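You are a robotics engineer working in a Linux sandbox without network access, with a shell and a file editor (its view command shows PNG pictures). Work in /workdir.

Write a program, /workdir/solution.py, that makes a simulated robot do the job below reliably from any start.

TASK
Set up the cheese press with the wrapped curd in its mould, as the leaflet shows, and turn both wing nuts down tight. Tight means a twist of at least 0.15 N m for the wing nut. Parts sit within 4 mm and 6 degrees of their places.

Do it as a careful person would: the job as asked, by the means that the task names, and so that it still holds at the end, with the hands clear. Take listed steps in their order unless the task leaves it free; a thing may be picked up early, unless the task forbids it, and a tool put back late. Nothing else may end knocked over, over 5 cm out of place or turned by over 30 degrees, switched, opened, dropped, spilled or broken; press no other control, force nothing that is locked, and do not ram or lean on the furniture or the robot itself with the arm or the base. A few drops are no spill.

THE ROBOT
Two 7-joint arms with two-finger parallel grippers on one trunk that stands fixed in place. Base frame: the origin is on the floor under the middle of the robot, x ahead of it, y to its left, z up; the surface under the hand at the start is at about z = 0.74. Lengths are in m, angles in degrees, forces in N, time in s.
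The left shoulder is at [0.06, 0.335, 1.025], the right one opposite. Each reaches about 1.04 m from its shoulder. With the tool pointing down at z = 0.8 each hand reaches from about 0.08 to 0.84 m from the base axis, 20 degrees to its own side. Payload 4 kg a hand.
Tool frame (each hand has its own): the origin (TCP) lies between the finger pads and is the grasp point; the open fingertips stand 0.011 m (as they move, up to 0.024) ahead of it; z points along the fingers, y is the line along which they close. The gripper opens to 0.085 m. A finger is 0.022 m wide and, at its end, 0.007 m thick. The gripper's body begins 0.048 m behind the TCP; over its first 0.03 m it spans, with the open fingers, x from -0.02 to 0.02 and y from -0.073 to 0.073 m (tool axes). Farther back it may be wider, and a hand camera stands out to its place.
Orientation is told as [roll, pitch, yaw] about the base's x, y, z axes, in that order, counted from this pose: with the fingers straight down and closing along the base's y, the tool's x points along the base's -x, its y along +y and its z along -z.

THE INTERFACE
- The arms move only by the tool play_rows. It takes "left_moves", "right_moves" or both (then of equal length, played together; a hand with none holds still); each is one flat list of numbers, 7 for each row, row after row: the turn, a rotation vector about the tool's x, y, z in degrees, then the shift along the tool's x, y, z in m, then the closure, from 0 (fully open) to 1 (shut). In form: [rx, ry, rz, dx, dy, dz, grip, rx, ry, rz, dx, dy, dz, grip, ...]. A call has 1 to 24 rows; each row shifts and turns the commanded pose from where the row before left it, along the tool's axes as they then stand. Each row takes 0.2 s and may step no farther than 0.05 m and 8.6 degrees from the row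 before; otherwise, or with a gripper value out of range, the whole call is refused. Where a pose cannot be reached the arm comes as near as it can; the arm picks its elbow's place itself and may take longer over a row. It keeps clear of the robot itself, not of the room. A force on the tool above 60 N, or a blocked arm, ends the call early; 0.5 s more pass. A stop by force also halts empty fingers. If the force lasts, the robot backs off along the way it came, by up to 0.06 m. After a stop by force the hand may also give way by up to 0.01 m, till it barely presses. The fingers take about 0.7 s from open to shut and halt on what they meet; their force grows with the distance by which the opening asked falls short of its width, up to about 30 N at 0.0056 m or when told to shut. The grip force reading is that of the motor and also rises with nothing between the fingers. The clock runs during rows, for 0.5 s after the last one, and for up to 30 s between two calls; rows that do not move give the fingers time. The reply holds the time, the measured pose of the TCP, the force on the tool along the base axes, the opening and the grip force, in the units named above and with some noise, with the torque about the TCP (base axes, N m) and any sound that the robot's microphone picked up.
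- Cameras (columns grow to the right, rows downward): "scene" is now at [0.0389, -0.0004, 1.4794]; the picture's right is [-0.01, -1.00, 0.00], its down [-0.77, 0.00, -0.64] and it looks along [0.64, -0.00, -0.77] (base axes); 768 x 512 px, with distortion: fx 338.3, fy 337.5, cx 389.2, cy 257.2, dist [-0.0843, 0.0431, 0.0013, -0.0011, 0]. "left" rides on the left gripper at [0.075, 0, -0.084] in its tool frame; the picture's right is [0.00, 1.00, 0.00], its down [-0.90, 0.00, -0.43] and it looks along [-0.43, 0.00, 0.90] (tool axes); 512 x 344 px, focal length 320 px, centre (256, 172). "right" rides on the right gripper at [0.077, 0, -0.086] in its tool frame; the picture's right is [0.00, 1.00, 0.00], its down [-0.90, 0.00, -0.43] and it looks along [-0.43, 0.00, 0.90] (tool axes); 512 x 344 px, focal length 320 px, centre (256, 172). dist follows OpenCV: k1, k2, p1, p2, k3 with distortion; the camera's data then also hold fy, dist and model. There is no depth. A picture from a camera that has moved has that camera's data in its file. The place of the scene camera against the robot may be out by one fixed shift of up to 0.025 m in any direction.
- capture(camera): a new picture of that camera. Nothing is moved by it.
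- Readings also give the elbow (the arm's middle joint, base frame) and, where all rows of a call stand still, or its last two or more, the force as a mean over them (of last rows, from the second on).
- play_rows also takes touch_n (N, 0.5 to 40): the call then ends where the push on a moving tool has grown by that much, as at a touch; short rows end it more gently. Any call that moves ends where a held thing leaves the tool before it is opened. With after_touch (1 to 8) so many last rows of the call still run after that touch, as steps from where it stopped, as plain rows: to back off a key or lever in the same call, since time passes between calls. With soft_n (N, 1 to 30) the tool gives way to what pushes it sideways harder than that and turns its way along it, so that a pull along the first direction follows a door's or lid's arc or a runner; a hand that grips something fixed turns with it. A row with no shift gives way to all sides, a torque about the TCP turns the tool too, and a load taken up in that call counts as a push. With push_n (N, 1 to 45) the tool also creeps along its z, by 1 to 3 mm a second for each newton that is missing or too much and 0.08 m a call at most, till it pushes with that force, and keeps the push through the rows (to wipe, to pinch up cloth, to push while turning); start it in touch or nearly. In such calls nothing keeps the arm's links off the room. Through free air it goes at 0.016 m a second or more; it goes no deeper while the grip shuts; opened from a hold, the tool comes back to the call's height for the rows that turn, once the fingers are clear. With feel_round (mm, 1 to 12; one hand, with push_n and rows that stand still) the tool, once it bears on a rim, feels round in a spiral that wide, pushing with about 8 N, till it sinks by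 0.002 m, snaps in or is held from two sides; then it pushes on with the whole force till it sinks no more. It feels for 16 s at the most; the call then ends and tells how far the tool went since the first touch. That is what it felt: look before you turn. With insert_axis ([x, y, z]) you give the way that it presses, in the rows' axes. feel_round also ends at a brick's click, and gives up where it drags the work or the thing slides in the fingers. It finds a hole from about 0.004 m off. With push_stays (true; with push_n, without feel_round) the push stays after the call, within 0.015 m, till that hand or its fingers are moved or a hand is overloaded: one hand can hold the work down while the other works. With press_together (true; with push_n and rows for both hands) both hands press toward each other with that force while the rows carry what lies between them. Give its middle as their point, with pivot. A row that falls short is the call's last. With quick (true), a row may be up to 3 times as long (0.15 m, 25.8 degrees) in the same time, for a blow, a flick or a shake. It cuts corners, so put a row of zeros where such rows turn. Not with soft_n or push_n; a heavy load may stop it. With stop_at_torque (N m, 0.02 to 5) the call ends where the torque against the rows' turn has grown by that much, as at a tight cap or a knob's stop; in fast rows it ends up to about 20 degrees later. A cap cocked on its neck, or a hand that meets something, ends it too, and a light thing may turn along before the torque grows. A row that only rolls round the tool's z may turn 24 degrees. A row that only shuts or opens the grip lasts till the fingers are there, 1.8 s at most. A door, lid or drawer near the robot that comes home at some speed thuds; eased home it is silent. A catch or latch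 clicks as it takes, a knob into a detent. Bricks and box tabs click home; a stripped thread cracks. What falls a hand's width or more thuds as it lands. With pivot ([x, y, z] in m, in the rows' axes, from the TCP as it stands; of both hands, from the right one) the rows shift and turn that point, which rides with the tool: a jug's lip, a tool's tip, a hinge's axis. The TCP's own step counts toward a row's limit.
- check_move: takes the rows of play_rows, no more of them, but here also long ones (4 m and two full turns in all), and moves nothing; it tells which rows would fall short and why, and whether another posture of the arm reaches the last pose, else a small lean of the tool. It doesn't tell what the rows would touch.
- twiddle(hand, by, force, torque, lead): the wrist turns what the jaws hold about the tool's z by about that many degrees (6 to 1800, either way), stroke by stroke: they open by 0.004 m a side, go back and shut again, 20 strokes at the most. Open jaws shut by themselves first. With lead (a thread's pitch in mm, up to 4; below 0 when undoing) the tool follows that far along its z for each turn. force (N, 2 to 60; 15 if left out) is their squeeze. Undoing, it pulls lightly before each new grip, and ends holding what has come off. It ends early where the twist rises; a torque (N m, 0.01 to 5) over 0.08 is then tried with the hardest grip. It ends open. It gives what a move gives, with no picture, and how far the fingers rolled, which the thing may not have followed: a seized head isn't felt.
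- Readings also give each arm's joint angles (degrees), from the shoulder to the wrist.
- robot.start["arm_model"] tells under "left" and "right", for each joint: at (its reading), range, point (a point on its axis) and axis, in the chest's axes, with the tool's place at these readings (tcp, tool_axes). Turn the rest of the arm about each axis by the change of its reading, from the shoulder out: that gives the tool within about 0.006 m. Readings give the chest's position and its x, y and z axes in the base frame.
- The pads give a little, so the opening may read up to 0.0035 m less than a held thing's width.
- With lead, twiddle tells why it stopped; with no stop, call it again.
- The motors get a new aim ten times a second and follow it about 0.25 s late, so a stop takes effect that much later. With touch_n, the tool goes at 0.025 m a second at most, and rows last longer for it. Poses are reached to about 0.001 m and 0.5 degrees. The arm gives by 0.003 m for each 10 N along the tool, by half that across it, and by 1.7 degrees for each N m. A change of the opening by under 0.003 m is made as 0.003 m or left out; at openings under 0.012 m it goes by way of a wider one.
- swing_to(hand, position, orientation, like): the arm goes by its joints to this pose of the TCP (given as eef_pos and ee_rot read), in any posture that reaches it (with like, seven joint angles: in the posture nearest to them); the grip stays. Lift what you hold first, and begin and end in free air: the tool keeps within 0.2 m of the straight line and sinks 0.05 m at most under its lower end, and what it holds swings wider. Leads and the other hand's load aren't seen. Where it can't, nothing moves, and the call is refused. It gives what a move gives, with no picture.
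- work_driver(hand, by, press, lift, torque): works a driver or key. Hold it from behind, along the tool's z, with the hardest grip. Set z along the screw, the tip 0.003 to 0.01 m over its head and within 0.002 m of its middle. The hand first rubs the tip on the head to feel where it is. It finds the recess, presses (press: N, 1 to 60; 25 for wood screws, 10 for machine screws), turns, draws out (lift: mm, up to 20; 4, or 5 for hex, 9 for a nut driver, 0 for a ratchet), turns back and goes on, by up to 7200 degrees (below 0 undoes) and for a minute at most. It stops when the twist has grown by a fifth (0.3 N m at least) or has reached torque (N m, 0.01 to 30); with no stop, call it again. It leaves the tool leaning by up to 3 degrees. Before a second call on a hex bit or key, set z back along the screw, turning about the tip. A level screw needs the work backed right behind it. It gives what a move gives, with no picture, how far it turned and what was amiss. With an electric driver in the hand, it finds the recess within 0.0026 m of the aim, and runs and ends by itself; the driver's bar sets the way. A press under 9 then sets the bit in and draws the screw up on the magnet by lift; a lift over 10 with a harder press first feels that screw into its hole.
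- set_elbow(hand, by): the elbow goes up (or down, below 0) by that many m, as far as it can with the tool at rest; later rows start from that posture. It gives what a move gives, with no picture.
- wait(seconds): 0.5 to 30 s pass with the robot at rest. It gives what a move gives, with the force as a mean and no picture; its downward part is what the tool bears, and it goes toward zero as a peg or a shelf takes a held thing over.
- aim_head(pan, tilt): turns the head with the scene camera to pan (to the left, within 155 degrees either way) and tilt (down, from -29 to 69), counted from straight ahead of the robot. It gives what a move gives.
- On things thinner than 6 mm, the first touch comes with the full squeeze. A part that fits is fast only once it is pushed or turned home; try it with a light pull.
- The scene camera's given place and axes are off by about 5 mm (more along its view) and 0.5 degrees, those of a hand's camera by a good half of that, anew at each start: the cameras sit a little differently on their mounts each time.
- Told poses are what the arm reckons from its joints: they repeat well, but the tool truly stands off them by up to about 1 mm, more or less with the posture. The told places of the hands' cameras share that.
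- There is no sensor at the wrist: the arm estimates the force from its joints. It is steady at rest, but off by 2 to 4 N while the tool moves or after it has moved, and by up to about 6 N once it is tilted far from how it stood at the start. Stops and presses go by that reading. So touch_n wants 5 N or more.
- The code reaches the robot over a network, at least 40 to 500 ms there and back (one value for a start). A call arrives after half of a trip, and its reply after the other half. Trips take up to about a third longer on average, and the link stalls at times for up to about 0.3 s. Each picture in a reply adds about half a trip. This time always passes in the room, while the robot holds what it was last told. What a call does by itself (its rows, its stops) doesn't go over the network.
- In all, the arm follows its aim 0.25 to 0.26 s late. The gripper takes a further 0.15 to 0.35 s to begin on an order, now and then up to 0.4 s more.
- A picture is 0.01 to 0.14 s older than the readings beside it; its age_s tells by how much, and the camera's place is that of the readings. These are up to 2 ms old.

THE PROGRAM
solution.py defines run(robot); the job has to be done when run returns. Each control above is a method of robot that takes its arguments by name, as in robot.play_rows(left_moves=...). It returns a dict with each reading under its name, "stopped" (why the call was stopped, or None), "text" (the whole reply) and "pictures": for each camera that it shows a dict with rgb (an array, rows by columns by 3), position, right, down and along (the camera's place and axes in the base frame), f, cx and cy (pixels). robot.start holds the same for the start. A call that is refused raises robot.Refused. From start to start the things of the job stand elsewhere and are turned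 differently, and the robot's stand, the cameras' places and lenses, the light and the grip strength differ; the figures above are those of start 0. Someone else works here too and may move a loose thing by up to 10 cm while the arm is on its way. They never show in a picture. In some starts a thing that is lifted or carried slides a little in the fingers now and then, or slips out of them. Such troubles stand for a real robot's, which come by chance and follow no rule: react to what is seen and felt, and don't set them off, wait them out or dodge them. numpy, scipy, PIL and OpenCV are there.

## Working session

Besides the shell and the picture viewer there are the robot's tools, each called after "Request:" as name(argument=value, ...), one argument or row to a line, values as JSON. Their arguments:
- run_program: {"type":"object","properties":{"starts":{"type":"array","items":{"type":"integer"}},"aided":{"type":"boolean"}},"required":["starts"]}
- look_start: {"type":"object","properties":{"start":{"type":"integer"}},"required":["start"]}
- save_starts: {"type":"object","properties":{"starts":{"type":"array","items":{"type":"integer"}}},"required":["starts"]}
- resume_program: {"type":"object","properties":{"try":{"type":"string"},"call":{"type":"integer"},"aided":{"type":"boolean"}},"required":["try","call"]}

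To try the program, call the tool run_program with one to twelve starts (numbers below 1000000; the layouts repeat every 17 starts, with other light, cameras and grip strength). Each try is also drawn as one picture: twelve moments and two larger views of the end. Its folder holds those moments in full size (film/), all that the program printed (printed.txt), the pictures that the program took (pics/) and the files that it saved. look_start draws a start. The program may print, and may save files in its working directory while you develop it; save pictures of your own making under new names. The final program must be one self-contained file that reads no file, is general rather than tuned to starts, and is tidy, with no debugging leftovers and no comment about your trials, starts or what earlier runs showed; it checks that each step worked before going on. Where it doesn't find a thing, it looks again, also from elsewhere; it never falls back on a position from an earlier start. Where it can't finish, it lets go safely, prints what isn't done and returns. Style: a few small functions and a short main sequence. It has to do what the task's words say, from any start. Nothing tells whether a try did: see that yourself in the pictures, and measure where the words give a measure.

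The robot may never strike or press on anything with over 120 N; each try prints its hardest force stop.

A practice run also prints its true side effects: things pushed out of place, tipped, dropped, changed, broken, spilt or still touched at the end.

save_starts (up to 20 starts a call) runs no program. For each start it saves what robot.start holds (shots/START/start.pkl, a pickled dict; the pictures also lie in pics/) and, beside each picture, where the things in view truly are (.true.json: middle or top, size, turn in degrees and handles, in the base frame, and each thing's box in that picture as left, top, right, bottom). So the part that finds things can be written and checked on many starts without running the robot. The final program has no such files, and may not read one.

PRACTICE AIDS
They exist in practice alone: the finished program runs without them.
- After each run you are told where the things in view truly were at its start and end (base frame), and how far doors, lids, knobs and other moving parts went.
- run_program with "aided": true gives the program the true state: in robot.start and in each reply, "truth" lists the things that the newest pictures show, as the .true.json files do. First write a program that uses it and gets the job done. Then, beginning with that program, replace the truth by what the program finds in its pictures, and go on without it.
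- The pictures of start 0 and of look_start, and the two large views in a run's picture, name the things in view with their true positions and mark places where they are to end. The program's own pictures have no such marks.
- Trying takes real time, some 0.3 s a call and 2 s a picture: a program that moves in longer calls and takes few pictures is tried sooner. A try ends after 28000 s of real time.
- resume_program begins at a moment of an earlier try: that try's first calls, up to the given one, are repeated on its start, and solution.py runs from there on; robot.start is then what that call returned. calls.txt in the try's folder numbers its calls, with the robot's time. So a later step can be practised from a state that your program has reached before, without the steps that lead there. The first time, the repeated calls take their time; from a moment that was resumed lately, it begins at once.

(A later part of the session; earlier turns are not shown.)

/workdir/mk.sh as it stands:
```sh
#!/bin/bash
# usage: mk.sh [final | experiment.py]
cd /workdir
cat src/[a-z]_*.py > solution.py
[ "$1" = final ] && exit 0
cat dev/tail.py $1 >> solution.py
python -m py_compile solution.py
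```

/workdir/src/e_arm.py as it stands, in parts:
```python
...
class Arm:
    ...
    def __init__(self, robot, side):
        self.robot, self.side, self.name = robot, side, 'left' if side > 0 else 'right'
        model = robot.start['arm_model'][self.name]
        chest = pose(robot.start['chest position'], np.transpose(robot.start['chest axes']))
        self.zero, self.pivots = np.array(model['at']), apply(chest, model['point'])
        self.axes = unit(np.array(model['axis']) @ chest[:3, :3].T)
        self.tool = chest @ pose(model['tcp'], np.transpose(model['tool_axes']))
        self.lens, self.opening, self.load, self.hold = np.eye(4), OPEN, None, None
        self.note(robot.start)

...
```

```bash
cd /workdir; cat src/g_plan.py src/h_job.py; cat dev/tail.py
```

```text
# ---------------------------------------------------------------- planning

def effort(bench, T, openings, part):
    """A cost for working at a pose: joints near their limits, fingers near other things."""
    cost = bench.arm.strain(T) + bench.arm.strain(moved(T, 0.05 * Z))
    for lift, wanted in ((3 * MM, 4 * MM), (12 * MM, 12 * MM)):
        if cost < np.inf:
            gap = min(bench.room(moved(T, lift * Z), opening, part) for opening in openings)
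            cost += 60 * max(0, 1 - gap / wanted) if gap > 0.5 * MM else np.inf
    return cost + bench.chance.uniform(0, 3)


def plan(bench, part, grips, ends):
    """The easiest grip, with the tool's poses for taking the part and for leaving it at one of the ends."""
    least, way = np.inf, None
    for rank, grip in enumerate(grips):
        for cost, tool in grip.tools():
            starts = [(2 * lean(T), T) for T in (part.T @ spin @ tool for spin in grip.spins) if lean(T) < 40]
            cost += 20 * rank
            taking, start = cheapest(starts, lambda T: np.inf if gripper(grip.wide).at(T).gap(part) < 0.5 * MM else
                                     effort(bench, T, (grip.wide, grip.width), part), least - cost)
            if start is not None:
                leaving, end = cheapest(ends(inverse(part.T) @ start),
                                        lambda T: effort(bench, T, (grip.loose, grip.width), part), least - cost - taking)
                if end is not None:
                    least, way = cost + taking + leaving, (grip, start, end)
    return way


def on_press(bench, part):
    """The ends that put a part in its place."""
    seat = bench.seat(part, HEIGHTS[part.kind][1] * MM)
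    spins = [turn(spin * Z) for spin in range(0, 360, 180 if part.kind == 'bar' else 15)]
    return lambda tool: [(2 * lean(T), T) for T in (seat @ spin @ tool for spin in spins) if lean(T) < 35]


def on_board(bench, part):
    """The ends that leave a part on a free spot of the board, upright if it can be done."""
    spots = apply(bench.board.T, [(x, y, 9 * MM) for x in (-0.2, -0.12, 0, 0.12, 0.2) for y in (-0.08, 0, 0.06)])
    gaps = np.min([other.distance(points) for other in bench.parts if other is not part
                   for points in (spots, spots + 0.025 * Z)] + [bench.board.distance(spots + 0.015 * Z) * 10], 0)
    costs = 1000 * np.maximum(part.radius + 0.03 - gaps, 0) + 50 * length(spots - (0.52, 0.12 * bench.arm.side, 0.75))

    def ends(tool):
        for yaw, pitch in itertools.product(range(0, 360, 30), range(-75, 76, 15)):
            T = hand_down((0, 0, 0), yaw, pitch) @ inverse(tool)
            off = abs(wrap(tilt(T), 90))
            for i in np.argsort(costs)[:3] if off < 21 else ():
                rest = part.resting(moved(T, spots[i] - part.at(T).centre), spots[i, 2])
                yield costs[i] + 0.7 * abs(pitch) + 2 * off + 1.5 * 90 * round(tilt(T) / 90), rest @ tool
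    return ends


def near_robot(bench, base):
    """The ends that leave the base on bare table before the board."""
    spots = []
    for x, y in itertools.product(np.arange(-0.14, 0.15, 0.02), (-0.23, -0.245, -0.26, -0.275)):
        T = bench.board.T @ pose([x, y, 0])
        gap = min(base.at(T).gap(other) for other in bench.parts[1:])
        cost = 300 * abs(T[1, 3] - 0.03) + 300 * abs(y + 0.26) + 2000 * max(0.05 - gap, 0)
        spots.append((cost, T))
    _, spot = cheapest(spots, lambda T: 300 * clutter(bench.overview, T[:3, 3]))
    return lambda tool: [(lean(T), T) for T in (spot @ turn(spin * Z) @ tool for spin in HALF_TURNS)]


def clutter(views, spot):
    """The share of the base's footprint round a spot that does not look like the table's wood."""
    _, hues = flat_maps(views, spot[:2] + np.outer(SIDES, (0.08, 0.12)), spot[2])
    return np.mean(length(hues) > 0.2)


# ---------------------------------------------------------------- handling

def pick(bench, part, grip, tool):
    """Takes a part, after a last look that it is still there, and lifts it clear."""
    arm, expected = bench.arm, part.T
    arm.jaw(grip.wide)
    hover = raised(tool, part.points()[:, 2].max() + fingertip(grip.wide) + 0.018)
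    bench.travel(hover)
    seen = part.at(expected)
    others = [body for body in bench.scene if body is not part]
    quality = fit([seen], [arm.look()], freedom((3, 3, 0), 0), others)
    if quality < 0.3 or length(seen.centre - part.centre) > 3 * MM:
        raise Trouble(f'the {part.kind} is no longer where it was')
    arm.go(hover, within=0.7 * MM)
    if arm.lower(tool) > 4 * MM:
        raise Trouble(f'the fingers met something on the way to the {part.kind}')
    arm.jaw(grip.squeeze)
    if abs(arm.width - grip.width) > min(4 * MM, 0.7 * grip.width):
        arm.jaw(grip.wide)
        raise Trouble(f'the fingers missed the {part.kind}')
    arm.load, arm.hold, arm.grip = part, inverse(arm.T) @ part.T, grip
    arm.play(arm.route(arm.T, moved(arm.T, 0.015 * Z), 4 * MM))
    bench.check_hold(arm.look())


def release(arm):
    arm.load = None
    arm.jaw(arm.grip.loose)


def put_down(bench, tool):
    """Lowers the load on to the surface under that tool pose and lets go."""
    arm = bench.arm
    bench.travel(moved(tool, 0.02 * Z))
    arm.lower(moved(tool, -0.008 * Z), touch=9 if arm.load is bench.base else 6)
    release(arm)


def insert(bench, part, tool):
    """Centres the load over its place by sight, lowers it in and lets go."""
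    arm = bench.arm
    _, low, entry = MM * np.array(HEIGHTS[part.kind])
    period = 180 if part.kind == 'bar' else 1

    def aim(height):
        return spun_like(bench.seat(part, height), part.T, period) @ inverse(arm.hold)

    bench.travel(moved(tool, (entry - low + 0.014) * Z))
    for attempt in range(4):
        for _ in range(2):
            view = arm.look()
            bench.check_hold(view)
            if fit(bench.press, [view], freedom((1.5, 1.5, 0), (0, 0, 0.4)), bench.scene) < 0.3:
                raise Trouble('the press is no longer where it was')
            aside = np.append(bench.chance.normal(0, 0.3 * MM * attempt, 2), 0)
            arm.go(moved(aim(entry + 0.006), aside), within=0.5 * MM)
        if arm.lower(moved(arm.T, (low - 0.002 - part.T[2, 3] + bench.base.T[2, 3]) * Z)) < 5 * MM:
            return release(arm)
        arm.go(raised(arm.T, aim(entry + 0.008)[2, 3]))
    raise Trouble(f'the {part.kind} does not go into its place')


def let_go(bench):
    """Leaves what the hand still holds on a free spot, and takes the hand out of the way."""
    arm = bench.arm
    if arm.load:
        ends = near_robot if arm.load is bench.base else on_board
        openings = (arm.grip.loose, arm.grip.width)
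        _, tool = cheapest(ends(bench, arm.load)(inverse(arm.hold)), lambda T: effort(bench, T, openings, arm.load))
        put_down(bench, arm.T if tool is None else tool)
    bench.park()


# ---------------------------------------------------------------- the job

def seated(bench, part):
    low, high, _ = MM * np.array(HEIGHTS[part.kind])
    x, y, z = apply(inverse(bench.base.T), part.T[:3, 3])
    top = high if part.kind == 'nut' else low
    return np.hypot(x - part.offset, y) < 5 * MM and low - 3 * MM < z < top + 3 * MM and tilt(part.T) < 6


def side_of(bench, part, attempt):
    return 1 if part.T[1, 3] + bench.chance.normal(0, 0.04 * attempt) > 0 else -1


def place_base(bench, attempt):
    base = bench.base
    bench.use(side_of(bench, base, attempt))
    bench.locate(base)
    way = plan(bench, base, GRIPS['base'], near_robot(bench, base))
    if not way:
        raise Trouble('the base cannot be reached')
    pick(bench, base, *way[:2])
    put_down(bench, way[2])
    base.T = upright(base.T)
    bench.press = [base]
    bench.check_press()


def put_on(bench, attempt, part):
    """Brings a part to its place; one that cannot be taken for that is first stood up on a free spot."""
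    bench.use(side_of(bench, part, attempt))
    for _ in range(4):
        bench.locate(part)
        if seated(bench, part):
            break
        if way := plan(bench, part, GRIPS[part.kind][:1], on_press(bench, part)):
            pick(bench, part, *way[:2])
            insert(bench, part, way[2])
            break
        if not (way := plan(bench, part, GRIPS[part.kind], on_board(bench, part))):
            raise Trouble(f'the {part.kind} cannot be reached')
        pick(bench, part, *way[:2])
        put_down(bench, way[2])
    if part.kind == 'curd':
        part.T = bench.seat(part, HEIGHTS['curd'][0] * MM)
    if refine(part, bench.check_press(), bench.scene) < 0.3 or not seated(bench, part):
        raise Trouble(f'the {part.kind} is not in its place')
    bench.press.append(part)


def persist(bench, step, *what):
    """Does a step; after a mishap it frees the hand, looks over the table afresh and tries again."""
    for attempt in range(6):
        try:
            if attempt:
                let_go(bench)
                bench.survey()
            return step(bench, attempt, *what)
        except (Trouble, bench.arm.robot.Refused) as mishap:
            print(f'Trying again: {mishap}')
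    raise Trouble(f'{step.__name__} failed')


def wake(bench):
    for arm in bench.arms.values():
        if np.abs(arm.posture(arm.T)[0] - arm.joints)[:6].max() > 60:
            arm.swing(hand_down((0.52, 0.4 * arm.side, 1.06), 90 * arm.side))
        bench.arm = arm
        bench.park()
    bench.survey()


def run(robot):
    bench = Bench(robot)
    wake(bench)
    persist(bench, place_base)
    for part, offset in zip(bench.parts[-2:], (ROD_X, -ROD_X)):
        part.offset = offset
    for part in bench.parts[1:]:
        persist(bench, put_on, part)
    bench.park()


# ---- dev wrapper
import pickle, time, traceback, builtins, os
np.set_printoptions(precision=4, suppress=True, linewidth=200)
class Dev:
    calls = 0; clock = 0; truth = []; pics = []; bench = None; t0 = time.time(); states = {}; last = None; cpu = 0
def log(*a):
    with open('log.txt', 'a') as f: builtins.print(f'[{Dev.calls} {Dev.clock:.0f}s p{len(Dev.pics)}]', *a, file=f)
def print(*a):
    log('PRINT', *a); builtins.print(f'[{Dev.calls}]', *(str(x)[:150] for x in a))
class Spy:
    def __init__(s, robot): s._r = robot; s.start = robot.start; s.Refused = robot.Refused
    def __getattr__(s, name):
        def call(**kw):
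            Dev.calls += 1
            r = getattr(s._r, name)(**kw); Dev.clock = r.get('clock', Dev.clock); Dev.last = r
            if name == 'capture': Dev.truth = r.get('truth', [])
            if name == 'check_move' and 'fall short' in r['text']: log('SHORT', r['text'][:300])
            odd = [l for l in r['text'].split('\n') if l and not any(k in l for k in ('_eef', '_ee_', '_contact', '_torque:', '_gripper', '_joint', '_elbow', 'chest', 'head pan', 'clock', 'allow', 'mean force', 'every row', 'picture'))]
            if odd and name not in ('capture', 'check_move'): log('   ', name, ' | '.join(odd)[:300])
            return r
        return call
def vs(part):
    ts = [t for t in Dev.truth if t['name'].split()[-1] == part.kind]
    s = f'{part.kind} {part.T[:3, 3]} tilt {tilt(part.T):.1f} yaw {heading(part.T[:2, 0]):.1f}'
    if ts:
        t = min(ts, key=lambda t: length(part.centre - t['centre']))
        s += f" ERR {np.round(1000 * (part.centre - t['centre']), 1)} foot {1000 * (part.points()[:, 2].min() - t['foot_top_z'][0]):.1f} true tilt {t['tilt']} yaw {t['yaw']}"
    return s
def hook(owner, name, after):
    f = owner[name] if isinstance(owner, dict) else getattr(owner, name)
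    def g(*a, **k):
        t = time.process_time(); r = f(*a, **k); after(r, time.process_time() - t, *a, **k); return r
    g.__name__ = name
    owner.__setitem__(name, g) if isinstance(owner, dict) else setattr(owner, name, g)
G = globals()
def state():
    b = Dev.bench
    return dict(poses=[p.T for p in b.scene], press=[b.parts.index(p) for p in b.press], side=b.arm.side, offsets=[p.offset for p in b.parts],
                lens={s: a.lens for s, a in b.arms.items()}, opening={s: a.opening for s, a in b.arms.items()}, clock=Dev.clock, calls=Dev.calls)
def on_look(v, dt, arm):
    Dev.pics.append(dict(arm=arm.name, T=arm.T, width=arm.width, told=v.told, f=v.f, truth=Dev.truth, state=state(), load=arm.load and Dev.bench.parts.index(arm.load)))
hook(Arm, 'look', on_look)
hook(Bench, '__init__', lambda r, dt, b, robot: setattr(Dev, 'bench', b))
hook(G, 'search', lambda r, dt, part, *a, **k: log(f'search {r:.2f} {dt:.0f}s', vs(part)))
def on_fit(r, dt, bodies, views, motions, scene=(), arms=()):
    if arms or (bodies and Dev.bench.press and bodies[0] is Dev.bench.base and len(bodies) == len(Dev.bench.press)) or len(views) == 1:
        log(f'  fit {r:.2f} n{len(bodies)} v{len(views)}', vs(bodies[0]) if bodies else '', *(f'lens {a.name} {np.round(a.lens[:3, 3] * 1000, 1)} {np.round(turn_of(a.lens), 2)}' for a in arms))
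hook(G, 'fit', on_fit)
def on_press_check(views, dt, b):
    for p in b.press[1:]: log(f'  press {match([(v, p) for v in views], b.scene):.2f} rel {np.round(1000 * apply(inverse(b.base.T), p.T[:3, 3]), 1)}', vs(p))
hook(Bench, 'check_press', on_press_check)
hook(G, 'seated', lambda r, dt, b, p: log('seated', r, np.round(1000 * apply(inverse(b.base.T), p.T[:3, 3]), 1), vs(p)) if length(p.T[:2, 3] - b.base.T[:2, 3]) < 0.1 else None)
def on_plan(way, dt, b, part, grips, ends):
    log(f'plan {part.kind} {dt:.0f}s', b.arm.name, *(() if not way else (f'grip {GRIPS[part.kind].index(way[0])}', *(f'| {T[:3, 3]} lean {lean(T):.0f} q {np.round(b.arm.posture(T)[0])}' for T in way[1:]))))
hook(G, 'plan', on_plan)
def force(arm): return np.array(Dev.last.get(arm.name + '_contact_force', []))
hook(Arm, 'lower', lambda r, dt, arm, T, **k: log(f'lower ends {1000 * r:.1f} above; z {arm.T[2, 3]:.4f} F {force(arm)} q {np.round(arm.joints)}'))
hook(Arm, 'jaw', lambda r, dt, arm, o: log(f'jaw {o:.4f} width {arm.width:.4f} gf {Dev.last.get(arm.name + "_gripper_force")}') if o < 0.084 else None)
hook(Bench, 'check_hold', lambda r, dt, b, v: log('  hold', np.round(1000 * b.arm.hold[:3, 3], 1), np.round(turn_of(b.arm.hold), 1), 'w', b.arm.width))
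_persist = persist
def persist(bench, step, *what):
    Dev.states[Dev.calls] = state(); log('=====', step.__name__, *(getattr(w, 'kind', w) for w in what), 'real', round(time.time() - Dev.t0), 'cpu', round(time.process_time()))
    pickle.dump(dict(pics=Dev.pics, states=Dev.states, start={k: v for k, v in bench.arm.robot.start.items() if k != 'pictures'}), open('dev.pkl', 'wb'))
    return _persist(bench, step, *what)
def restore(robot, path, calls):
    D = pickle.load(open(path, 'rb')); S = D['states'][calls]
    robot.start = {**D['start'], **robot.start}; Dev.calls = calls
    b = Bench(robot)
    for p, T in zip(b.scene, S['poses']): p.T = T
    for p, o in zip(b.parts, S['offsets']): p.offset = o
    for s, a in b.arms.items(): a.lens, a.opening = S['lens'][s], S['opening'][s]
    b.press, b.arm = [b.parts[i] for i in S['press']], b.arms[S['side']]
    return b
_run = run
def run(robot):
    spy = Spy(robot)
    try: G.get('experiment', _run)(spy)
    except Exception:
        log(traceback.format_exc()); builtins.print(traceback.format_exc()[-600:])
    log('END real', round(time.time() - Dev.t0), 'cpu', round(time.process_time()))
    pickle.dump(dict(pics=Dev.pics, states=Dev.states, start={k: v for k, v in spy.start.items() if k != 'pictures'}), open('dev.pkl', 'wb'))
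```

```bash
cd /workdir; cat dev/t21.py dev/t17.py; cat dev/lib.py | head -80; ls runs | tail -5
```

```text
exec(open('/workdir/dev/t17.py').read().split("if __name__")[0])
def d(b,p,way,t0):
    if not way: return f'{p.kind}: NONE {time.time()-t0:.0f}s'
    g,s,e=way
    return f"{p.kind[:3]}{b.arm.name[0].upper()} g{GRIPS[p.kind].index(g)} l{lean(s):.0f}/{lean(e):.0f} e{effort(b,s,(g.wide,g.width),p):.0f}/{effort(b,e,(g.loose,g.width),p):.0f} {time.time()-t0:.0f}s"
for i in map(int, sys.argv[1:]):
    b,T=fakebench(i); out=[]
    b.arm=b.arms[side_of(b,b.base,0)]; t0=time.time()
    way=plan(b,b.base,GRIPS['base'],near_robot(b,b.base)); out.append(d(b,b.base,way,t0))
    b.base.T=upright(way[2]@inverse(way[1])@b.base.T); b.press=[b.base]; out.append(f'at {b.base.T[0,3]:.2f},{b.base.T[1,3]:.2f}')
    for part, offset in zip(b.parts[-2:], (ROD_X, -ROD_X)): part.offset = offset
    for p in b.parts[1:]:
        b.arm=b.arms[side_of(b,p,0)]
        for k in range(3):
            t0=time.time(); way=plan(b,p,GRIPS[p.kind][:1],on_press(b,p))
            if way: out.append(d(b,p,way,t0)); break
            way=plan(b,p,GRIPS[p.kind],on_board(b,p)); out.append('*'+d(b,p,way,t0))
            if not way: break
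            p.T=way[2]@inverse(way[1])@p.T; out[-1]+=f' t{tilt(p.T):.0f}'
            p.T=p.resting(moved(upright(p.T),spin=90*round(tilt(p.T)/90)*unit(swing_between(Z,p.T[:3,2]))),.749)
        p.T=b.seat(p,HEIGHTS[p.kind][0]*MM); b.press.append(p)
    print(i,' | '.join(out),flush=True)
exec(open('/workdir/dev/lib.py').read())
def fakebench(i):
    arms, views, T, start = survey_cal(i,'pad')
    robot = types.SimpleNamespace(start=start, Refused=KeyError)
    bench = Bench(robot); bench.overview = views
    for a in bench.arms.values(): a.lens=arms[a.name].lens
    for v in views: v.arm=bench.arms[1 if v.arm.name=='left' else -1]
    f=f'/workdir/data/poses_{i}.pkl'
    if os.path.exists(f):
        for b,P in zip(bench.scene, pickle.load(open(f,'rb'))): b.T=P
    else:
        t0=time.time(); out=[]
        bench.find_all()
        for p in bench.parts:
            tt=min([t for t in T if t['kind']==p.kind], key=lambda t: length(p.centre-t['centre']))
            out.append(f"{p.kind[:3]} {match([(v,p) for v in views],bench.scene):.2f} {1000*length((p.centre-tt['centre'])[:2]):.0f}/{tilt(p.T)-tt['tilt']:.0f}")
        print(i,' | '.join(out), 'nuts apart %.3f'%length(bench.parts[-1].centre-bench.parts[-2].centre), round(time.time()-t0), flush=True)
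        pickle.dump([b.T for b in bench.scene], open(f,'wb'))
    return bench, T
if __name__=='__main__':
  for i in map(int, sys.argv[1:]): fakebench(i)
import json, pickle, sys, time, glob, os, types
SRC = ''.join(open(f).read() for f in sorted(glob.glob('/workdir/src/[a-h]_*.py')))
exec(compile(SRC, 'src', 'exec'))
np.set_printoptions(precision=4, suppress=True, linewidth=200)
def fake(name='right'): return types.SimpleNamespace(name=name, lens=np.eye(4), T=np.eye(4), width=0.085)
def cam_in_tool(x=0.077, z=-0.086):
    s = np.radians(25.5); return pose([x, 0, z], np.transpose([[0, 1, 0], [-np.cos(s), 0, -np.sin(s)], [-np.sin(s), 0, np.cos(s)]]))
def mkview(pic, arm, T=None, w=0.085):
    told = pose(pic['position'], np.transpose([pic[k] for k in ('right', 'down', 'along')]))
    arm.T = told @ inverse(pickle.load(open('/workdir/data/mount0.pkl','rb'))[arm.name]) if T is None else T; arm.width = w
    v = View(pic, arm); v.rgb = pic['rgb']; return v
def loadview(path, arm, w=0.085):
    d = json.load(open(path + '.json')); d['rgb'] = cv2.imread(path + '.png')[:, :, ::-1].copy()
    v = mkview(d, arm, w=w); v.name = os.path.basename(path); return v
def overlay(v, bodies, others=(), crop=None, sc=3, size=None):
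    im = cv2.resize(v.rgb[:, :, ::-1], None, fx=sc, fy=sc, interpolation=cv2.INTER_CUBIC)
    for b in bodies:
        offs = np.arange(-4, 5, dtype=np.float32) / 2
        P, _, m = v.edge_marks(b, [o for o in [*others, *bodies] if o is not b], offs)
        s = (m * np.exp(-0.5 * (offs / 1.2) ** 2)).max(1) if len(m) else []
        for p, k in zip(v.project(P), s): cv2.circle(im, tuple(int(x) for x in np.rint(((p + 0.5) * sc - 0.5) * 4)), 4, (255, 255, 0) if k > 0.4 else (0, 0, 255), -1, cv2.LINE_AA, 2)
    if crop is not None:
        c = v.project(crop.centre); r = size or 1.15 * crop.radius * v.f / length(v.T[:3, 3] - crop.centre)
        M = np.float32([[1, 0, (r - c[0]) * sc], [0, 1, (r - c[1]) * sc]]); im = cv2.warpAffine(im, M, (int(2 * r * sc),) * 2)
    return im
def sheet(ims, cols, cell=None, out='/workdir/pics/m.png', labels=None):
    if cell: ims = [cv2.resize(i, (cell, int(cell * i.shape[0] / i.shape[1])), interpolation=cv2.INTER_AREA) for i in ims]
    for i, l in zip(ims, labels or []): cv2.putText(i, l, (3, 14), 0, 0.45, (255, 255, 255), 1)
    while len(ims) % cols: ims.append(np.zeros_like(ims[0]))
    cv2.imwrite(out, np.vstack([np.hstack(ims[i:i + cols]) for i in range(0, len(ims), cols)]))
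def survey_data(i):
    D = pickle.load(open(f'/workdir/data/survey_{i}.pkl', 'rb')); arms = {n: fake(n) for n in ('left', 'right')}
    views = [mkview(e['pic'], arms[e['arm']], pose(e['p'], e['R']), e['w']) for e in D['log']]
    T = []
    for e in D['log']:
        for t in e['truth']:
            if not any(t['name'] == u['name'] and length(np.subtract(t['centre'], u['centre'])) < 0.005 for u in T): T.append(t)
    for t in T: t['kind'] = t['name'].split()[-1]
    return arms, views, T, D['start']
class Group:
    def __init__(s, bodies): s.bodies = bodies; s.T = np.eye(4); s.centre = np.mean([b.centre for b in bodies], 0); s.radius = 0.1
    def edges(s, eye):
        E = [b.edges(eye) for b in s.bodies]; return np.vstack([e[0] for e in E]), np.vstack([e[1] for e in E])
    def hides(s, p, eye, skin): return np.any([b.hides(p, eye, skin) for b in s.bodies], 0)
def true_body(t, step=3):
    return Body(SOLIDS[t['kind']], step, pose([*t['centre'][:2], t['foot_top_z'][0]]) @ turn(t['yaw'] * Z))
def nopads(views):
    for v in views: v.pads.edges = lambda eye: (np.zeros((1,3)), np.array([X]))
def survey_cal(i, which=None):
    arms, views, T, s = survey_data(i); LL = pickle.load(open('/workdir/data/lenses.pkl', 'rb'))
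    for n, a in arms.items(): a.lens = LL[(i, n, which) if which else (i, n)]
    return arms, views, T, s
def nut_pose(t, roll=0):
    return pose(t['centre']) @ turn(t['yaw'] * Z) @ turn(t['tilt'] * X) @ turn(roll * Z) @ pose([0, 0, -0.0115])
020_start9
021_start13
021_start14
021_start15
021_start16
```

View /workdir/start0/pics/000_scene.png

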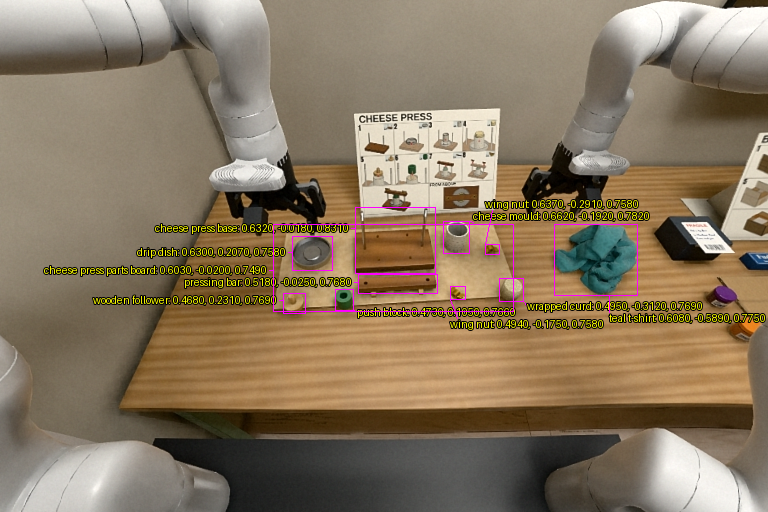

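```bash
cd /workdir; export OMP_NUM_THREADS=1 OPENBLAS_NUM_THREADS=1
sed -i 's/self.lens, self.opening, self.load, self.hold = np.eye(4), OPEN, None, None/self.lens, self.opening = np.eye(4), OPEN\n        self.load = self.hold = self.grip = None/' src/e_arm.py
./mk.sh
(python dev/t21.py 1 2 3 4 5 6 7 8 > data/t21a.txt 2>&1 &) ; (python dev/t21.py 9 10 11 12 13 14 15 16 > data/t21b.txt 2>&1 &); echo ok
```

```text
ok
```

Request:
run_program(
  starts=[0],
  aided=true,
)

```text
start 0: the program ran to its end; ended at 2400 s after 1617 calls; force stops 0; side effects: press nut1 is still touched; picture: runs/022_start0/film.png
truly, at the start (base frame, m): cheese press base middle [0.632, -0.018, 0.831], turned -87.0 degrees; drip dish middle [0.63, 0.207, 0.758], turned -87.0 degrees; cheese mould middle [0.662, -0.192, 0.782], turned -87.0 degrees; wrapped curd middle [0.495, -0.312, 0.769], turned -176.0 degrees; wooden follower middle [0.468, 0.231, 0.769], turned -164.0 degrees; push block middle [0.473, 0.105, 0.766], turned -175.0 degrees; pressing bar middle [0.518, -0.025, 0.768], turned -87.0 degrees; wing nut middle [0.494, -0.175, 0.758], turned 42.0 degrees; wing nut middle [0.637, -0.291, 0.758], turned -81.0 degrees; teal t-shirt middle [0.608, -0.589, 0.775], its own corners (two of the hem, then the upper outer ends) [[0.633, -0.649, 0.741], [0.586, -0.599, 0.741], [0.619, -0.483, 0.741], [0.648, -0.565, 0.741]], the middle of its top edge [0.63, -0.573, 0.817], 17% lying open; cheese press parts board middle [0.603, -0.02, 0.749], turned -87.0 degrees
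truly, at the end (base frame, m): cheese press base middle [0.338, 0.005, 0.822], turned 95.0 degrees; drip dish middle [0.339, 0.007, 0.775], turned -83.0 degrees; cheese mould middle [0.34, 0.007, 0.803], turned 38.0 degrees; wooden follower middle [0.34, 0.007, 0.836], turned 36.0 degrees; push block middle [0.341, 0.007, 0.847], turned -94.0 degrees; pressing bar middle [0.338, 0.006, 0.873], turned -85.0 degrees; wing nut middle [0.488, -0.18, 0.757], turned 25.0 degrees; wing nut middle [0.345, -0.071, 0.918], turned -160.0 degrees; cheese press parts board middle [0.603, -0.02, 0.749], turned -87.0 degrees
[298] Trying again: the curd was not found
[744] Trying again: the fingers missed the nut
[876] Trying again: the fingers missed the nut
[1012] Trying again: the fingers missed the nut
[1281] Trying again: the nut does not go into its place
[1426] Trying again: the fingers missed the nut
[1617] Trying again: the nut does not go into its place
Traceback (most recent call last):
  File "solution.py", line 1184, in run
    try: G.get('experiment', _run)(spy)
         ~~~~~~~~~~~~~~~~~~~~~~~~~^^^^^
  File "solution.py", line 1104, in run
    persist(bench, put_on, part)
    ~~~~~~~^^^^^^^^^^^^^^^^^^^^^
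  File "solution.py", line 1171, in persist
    return _persist(bench, step, *what)
  File "solution.py", line 1085, in persist
    raise Trouble(f'{step.__name__} failed')
<run_path>.Trouble: put_on failed
```

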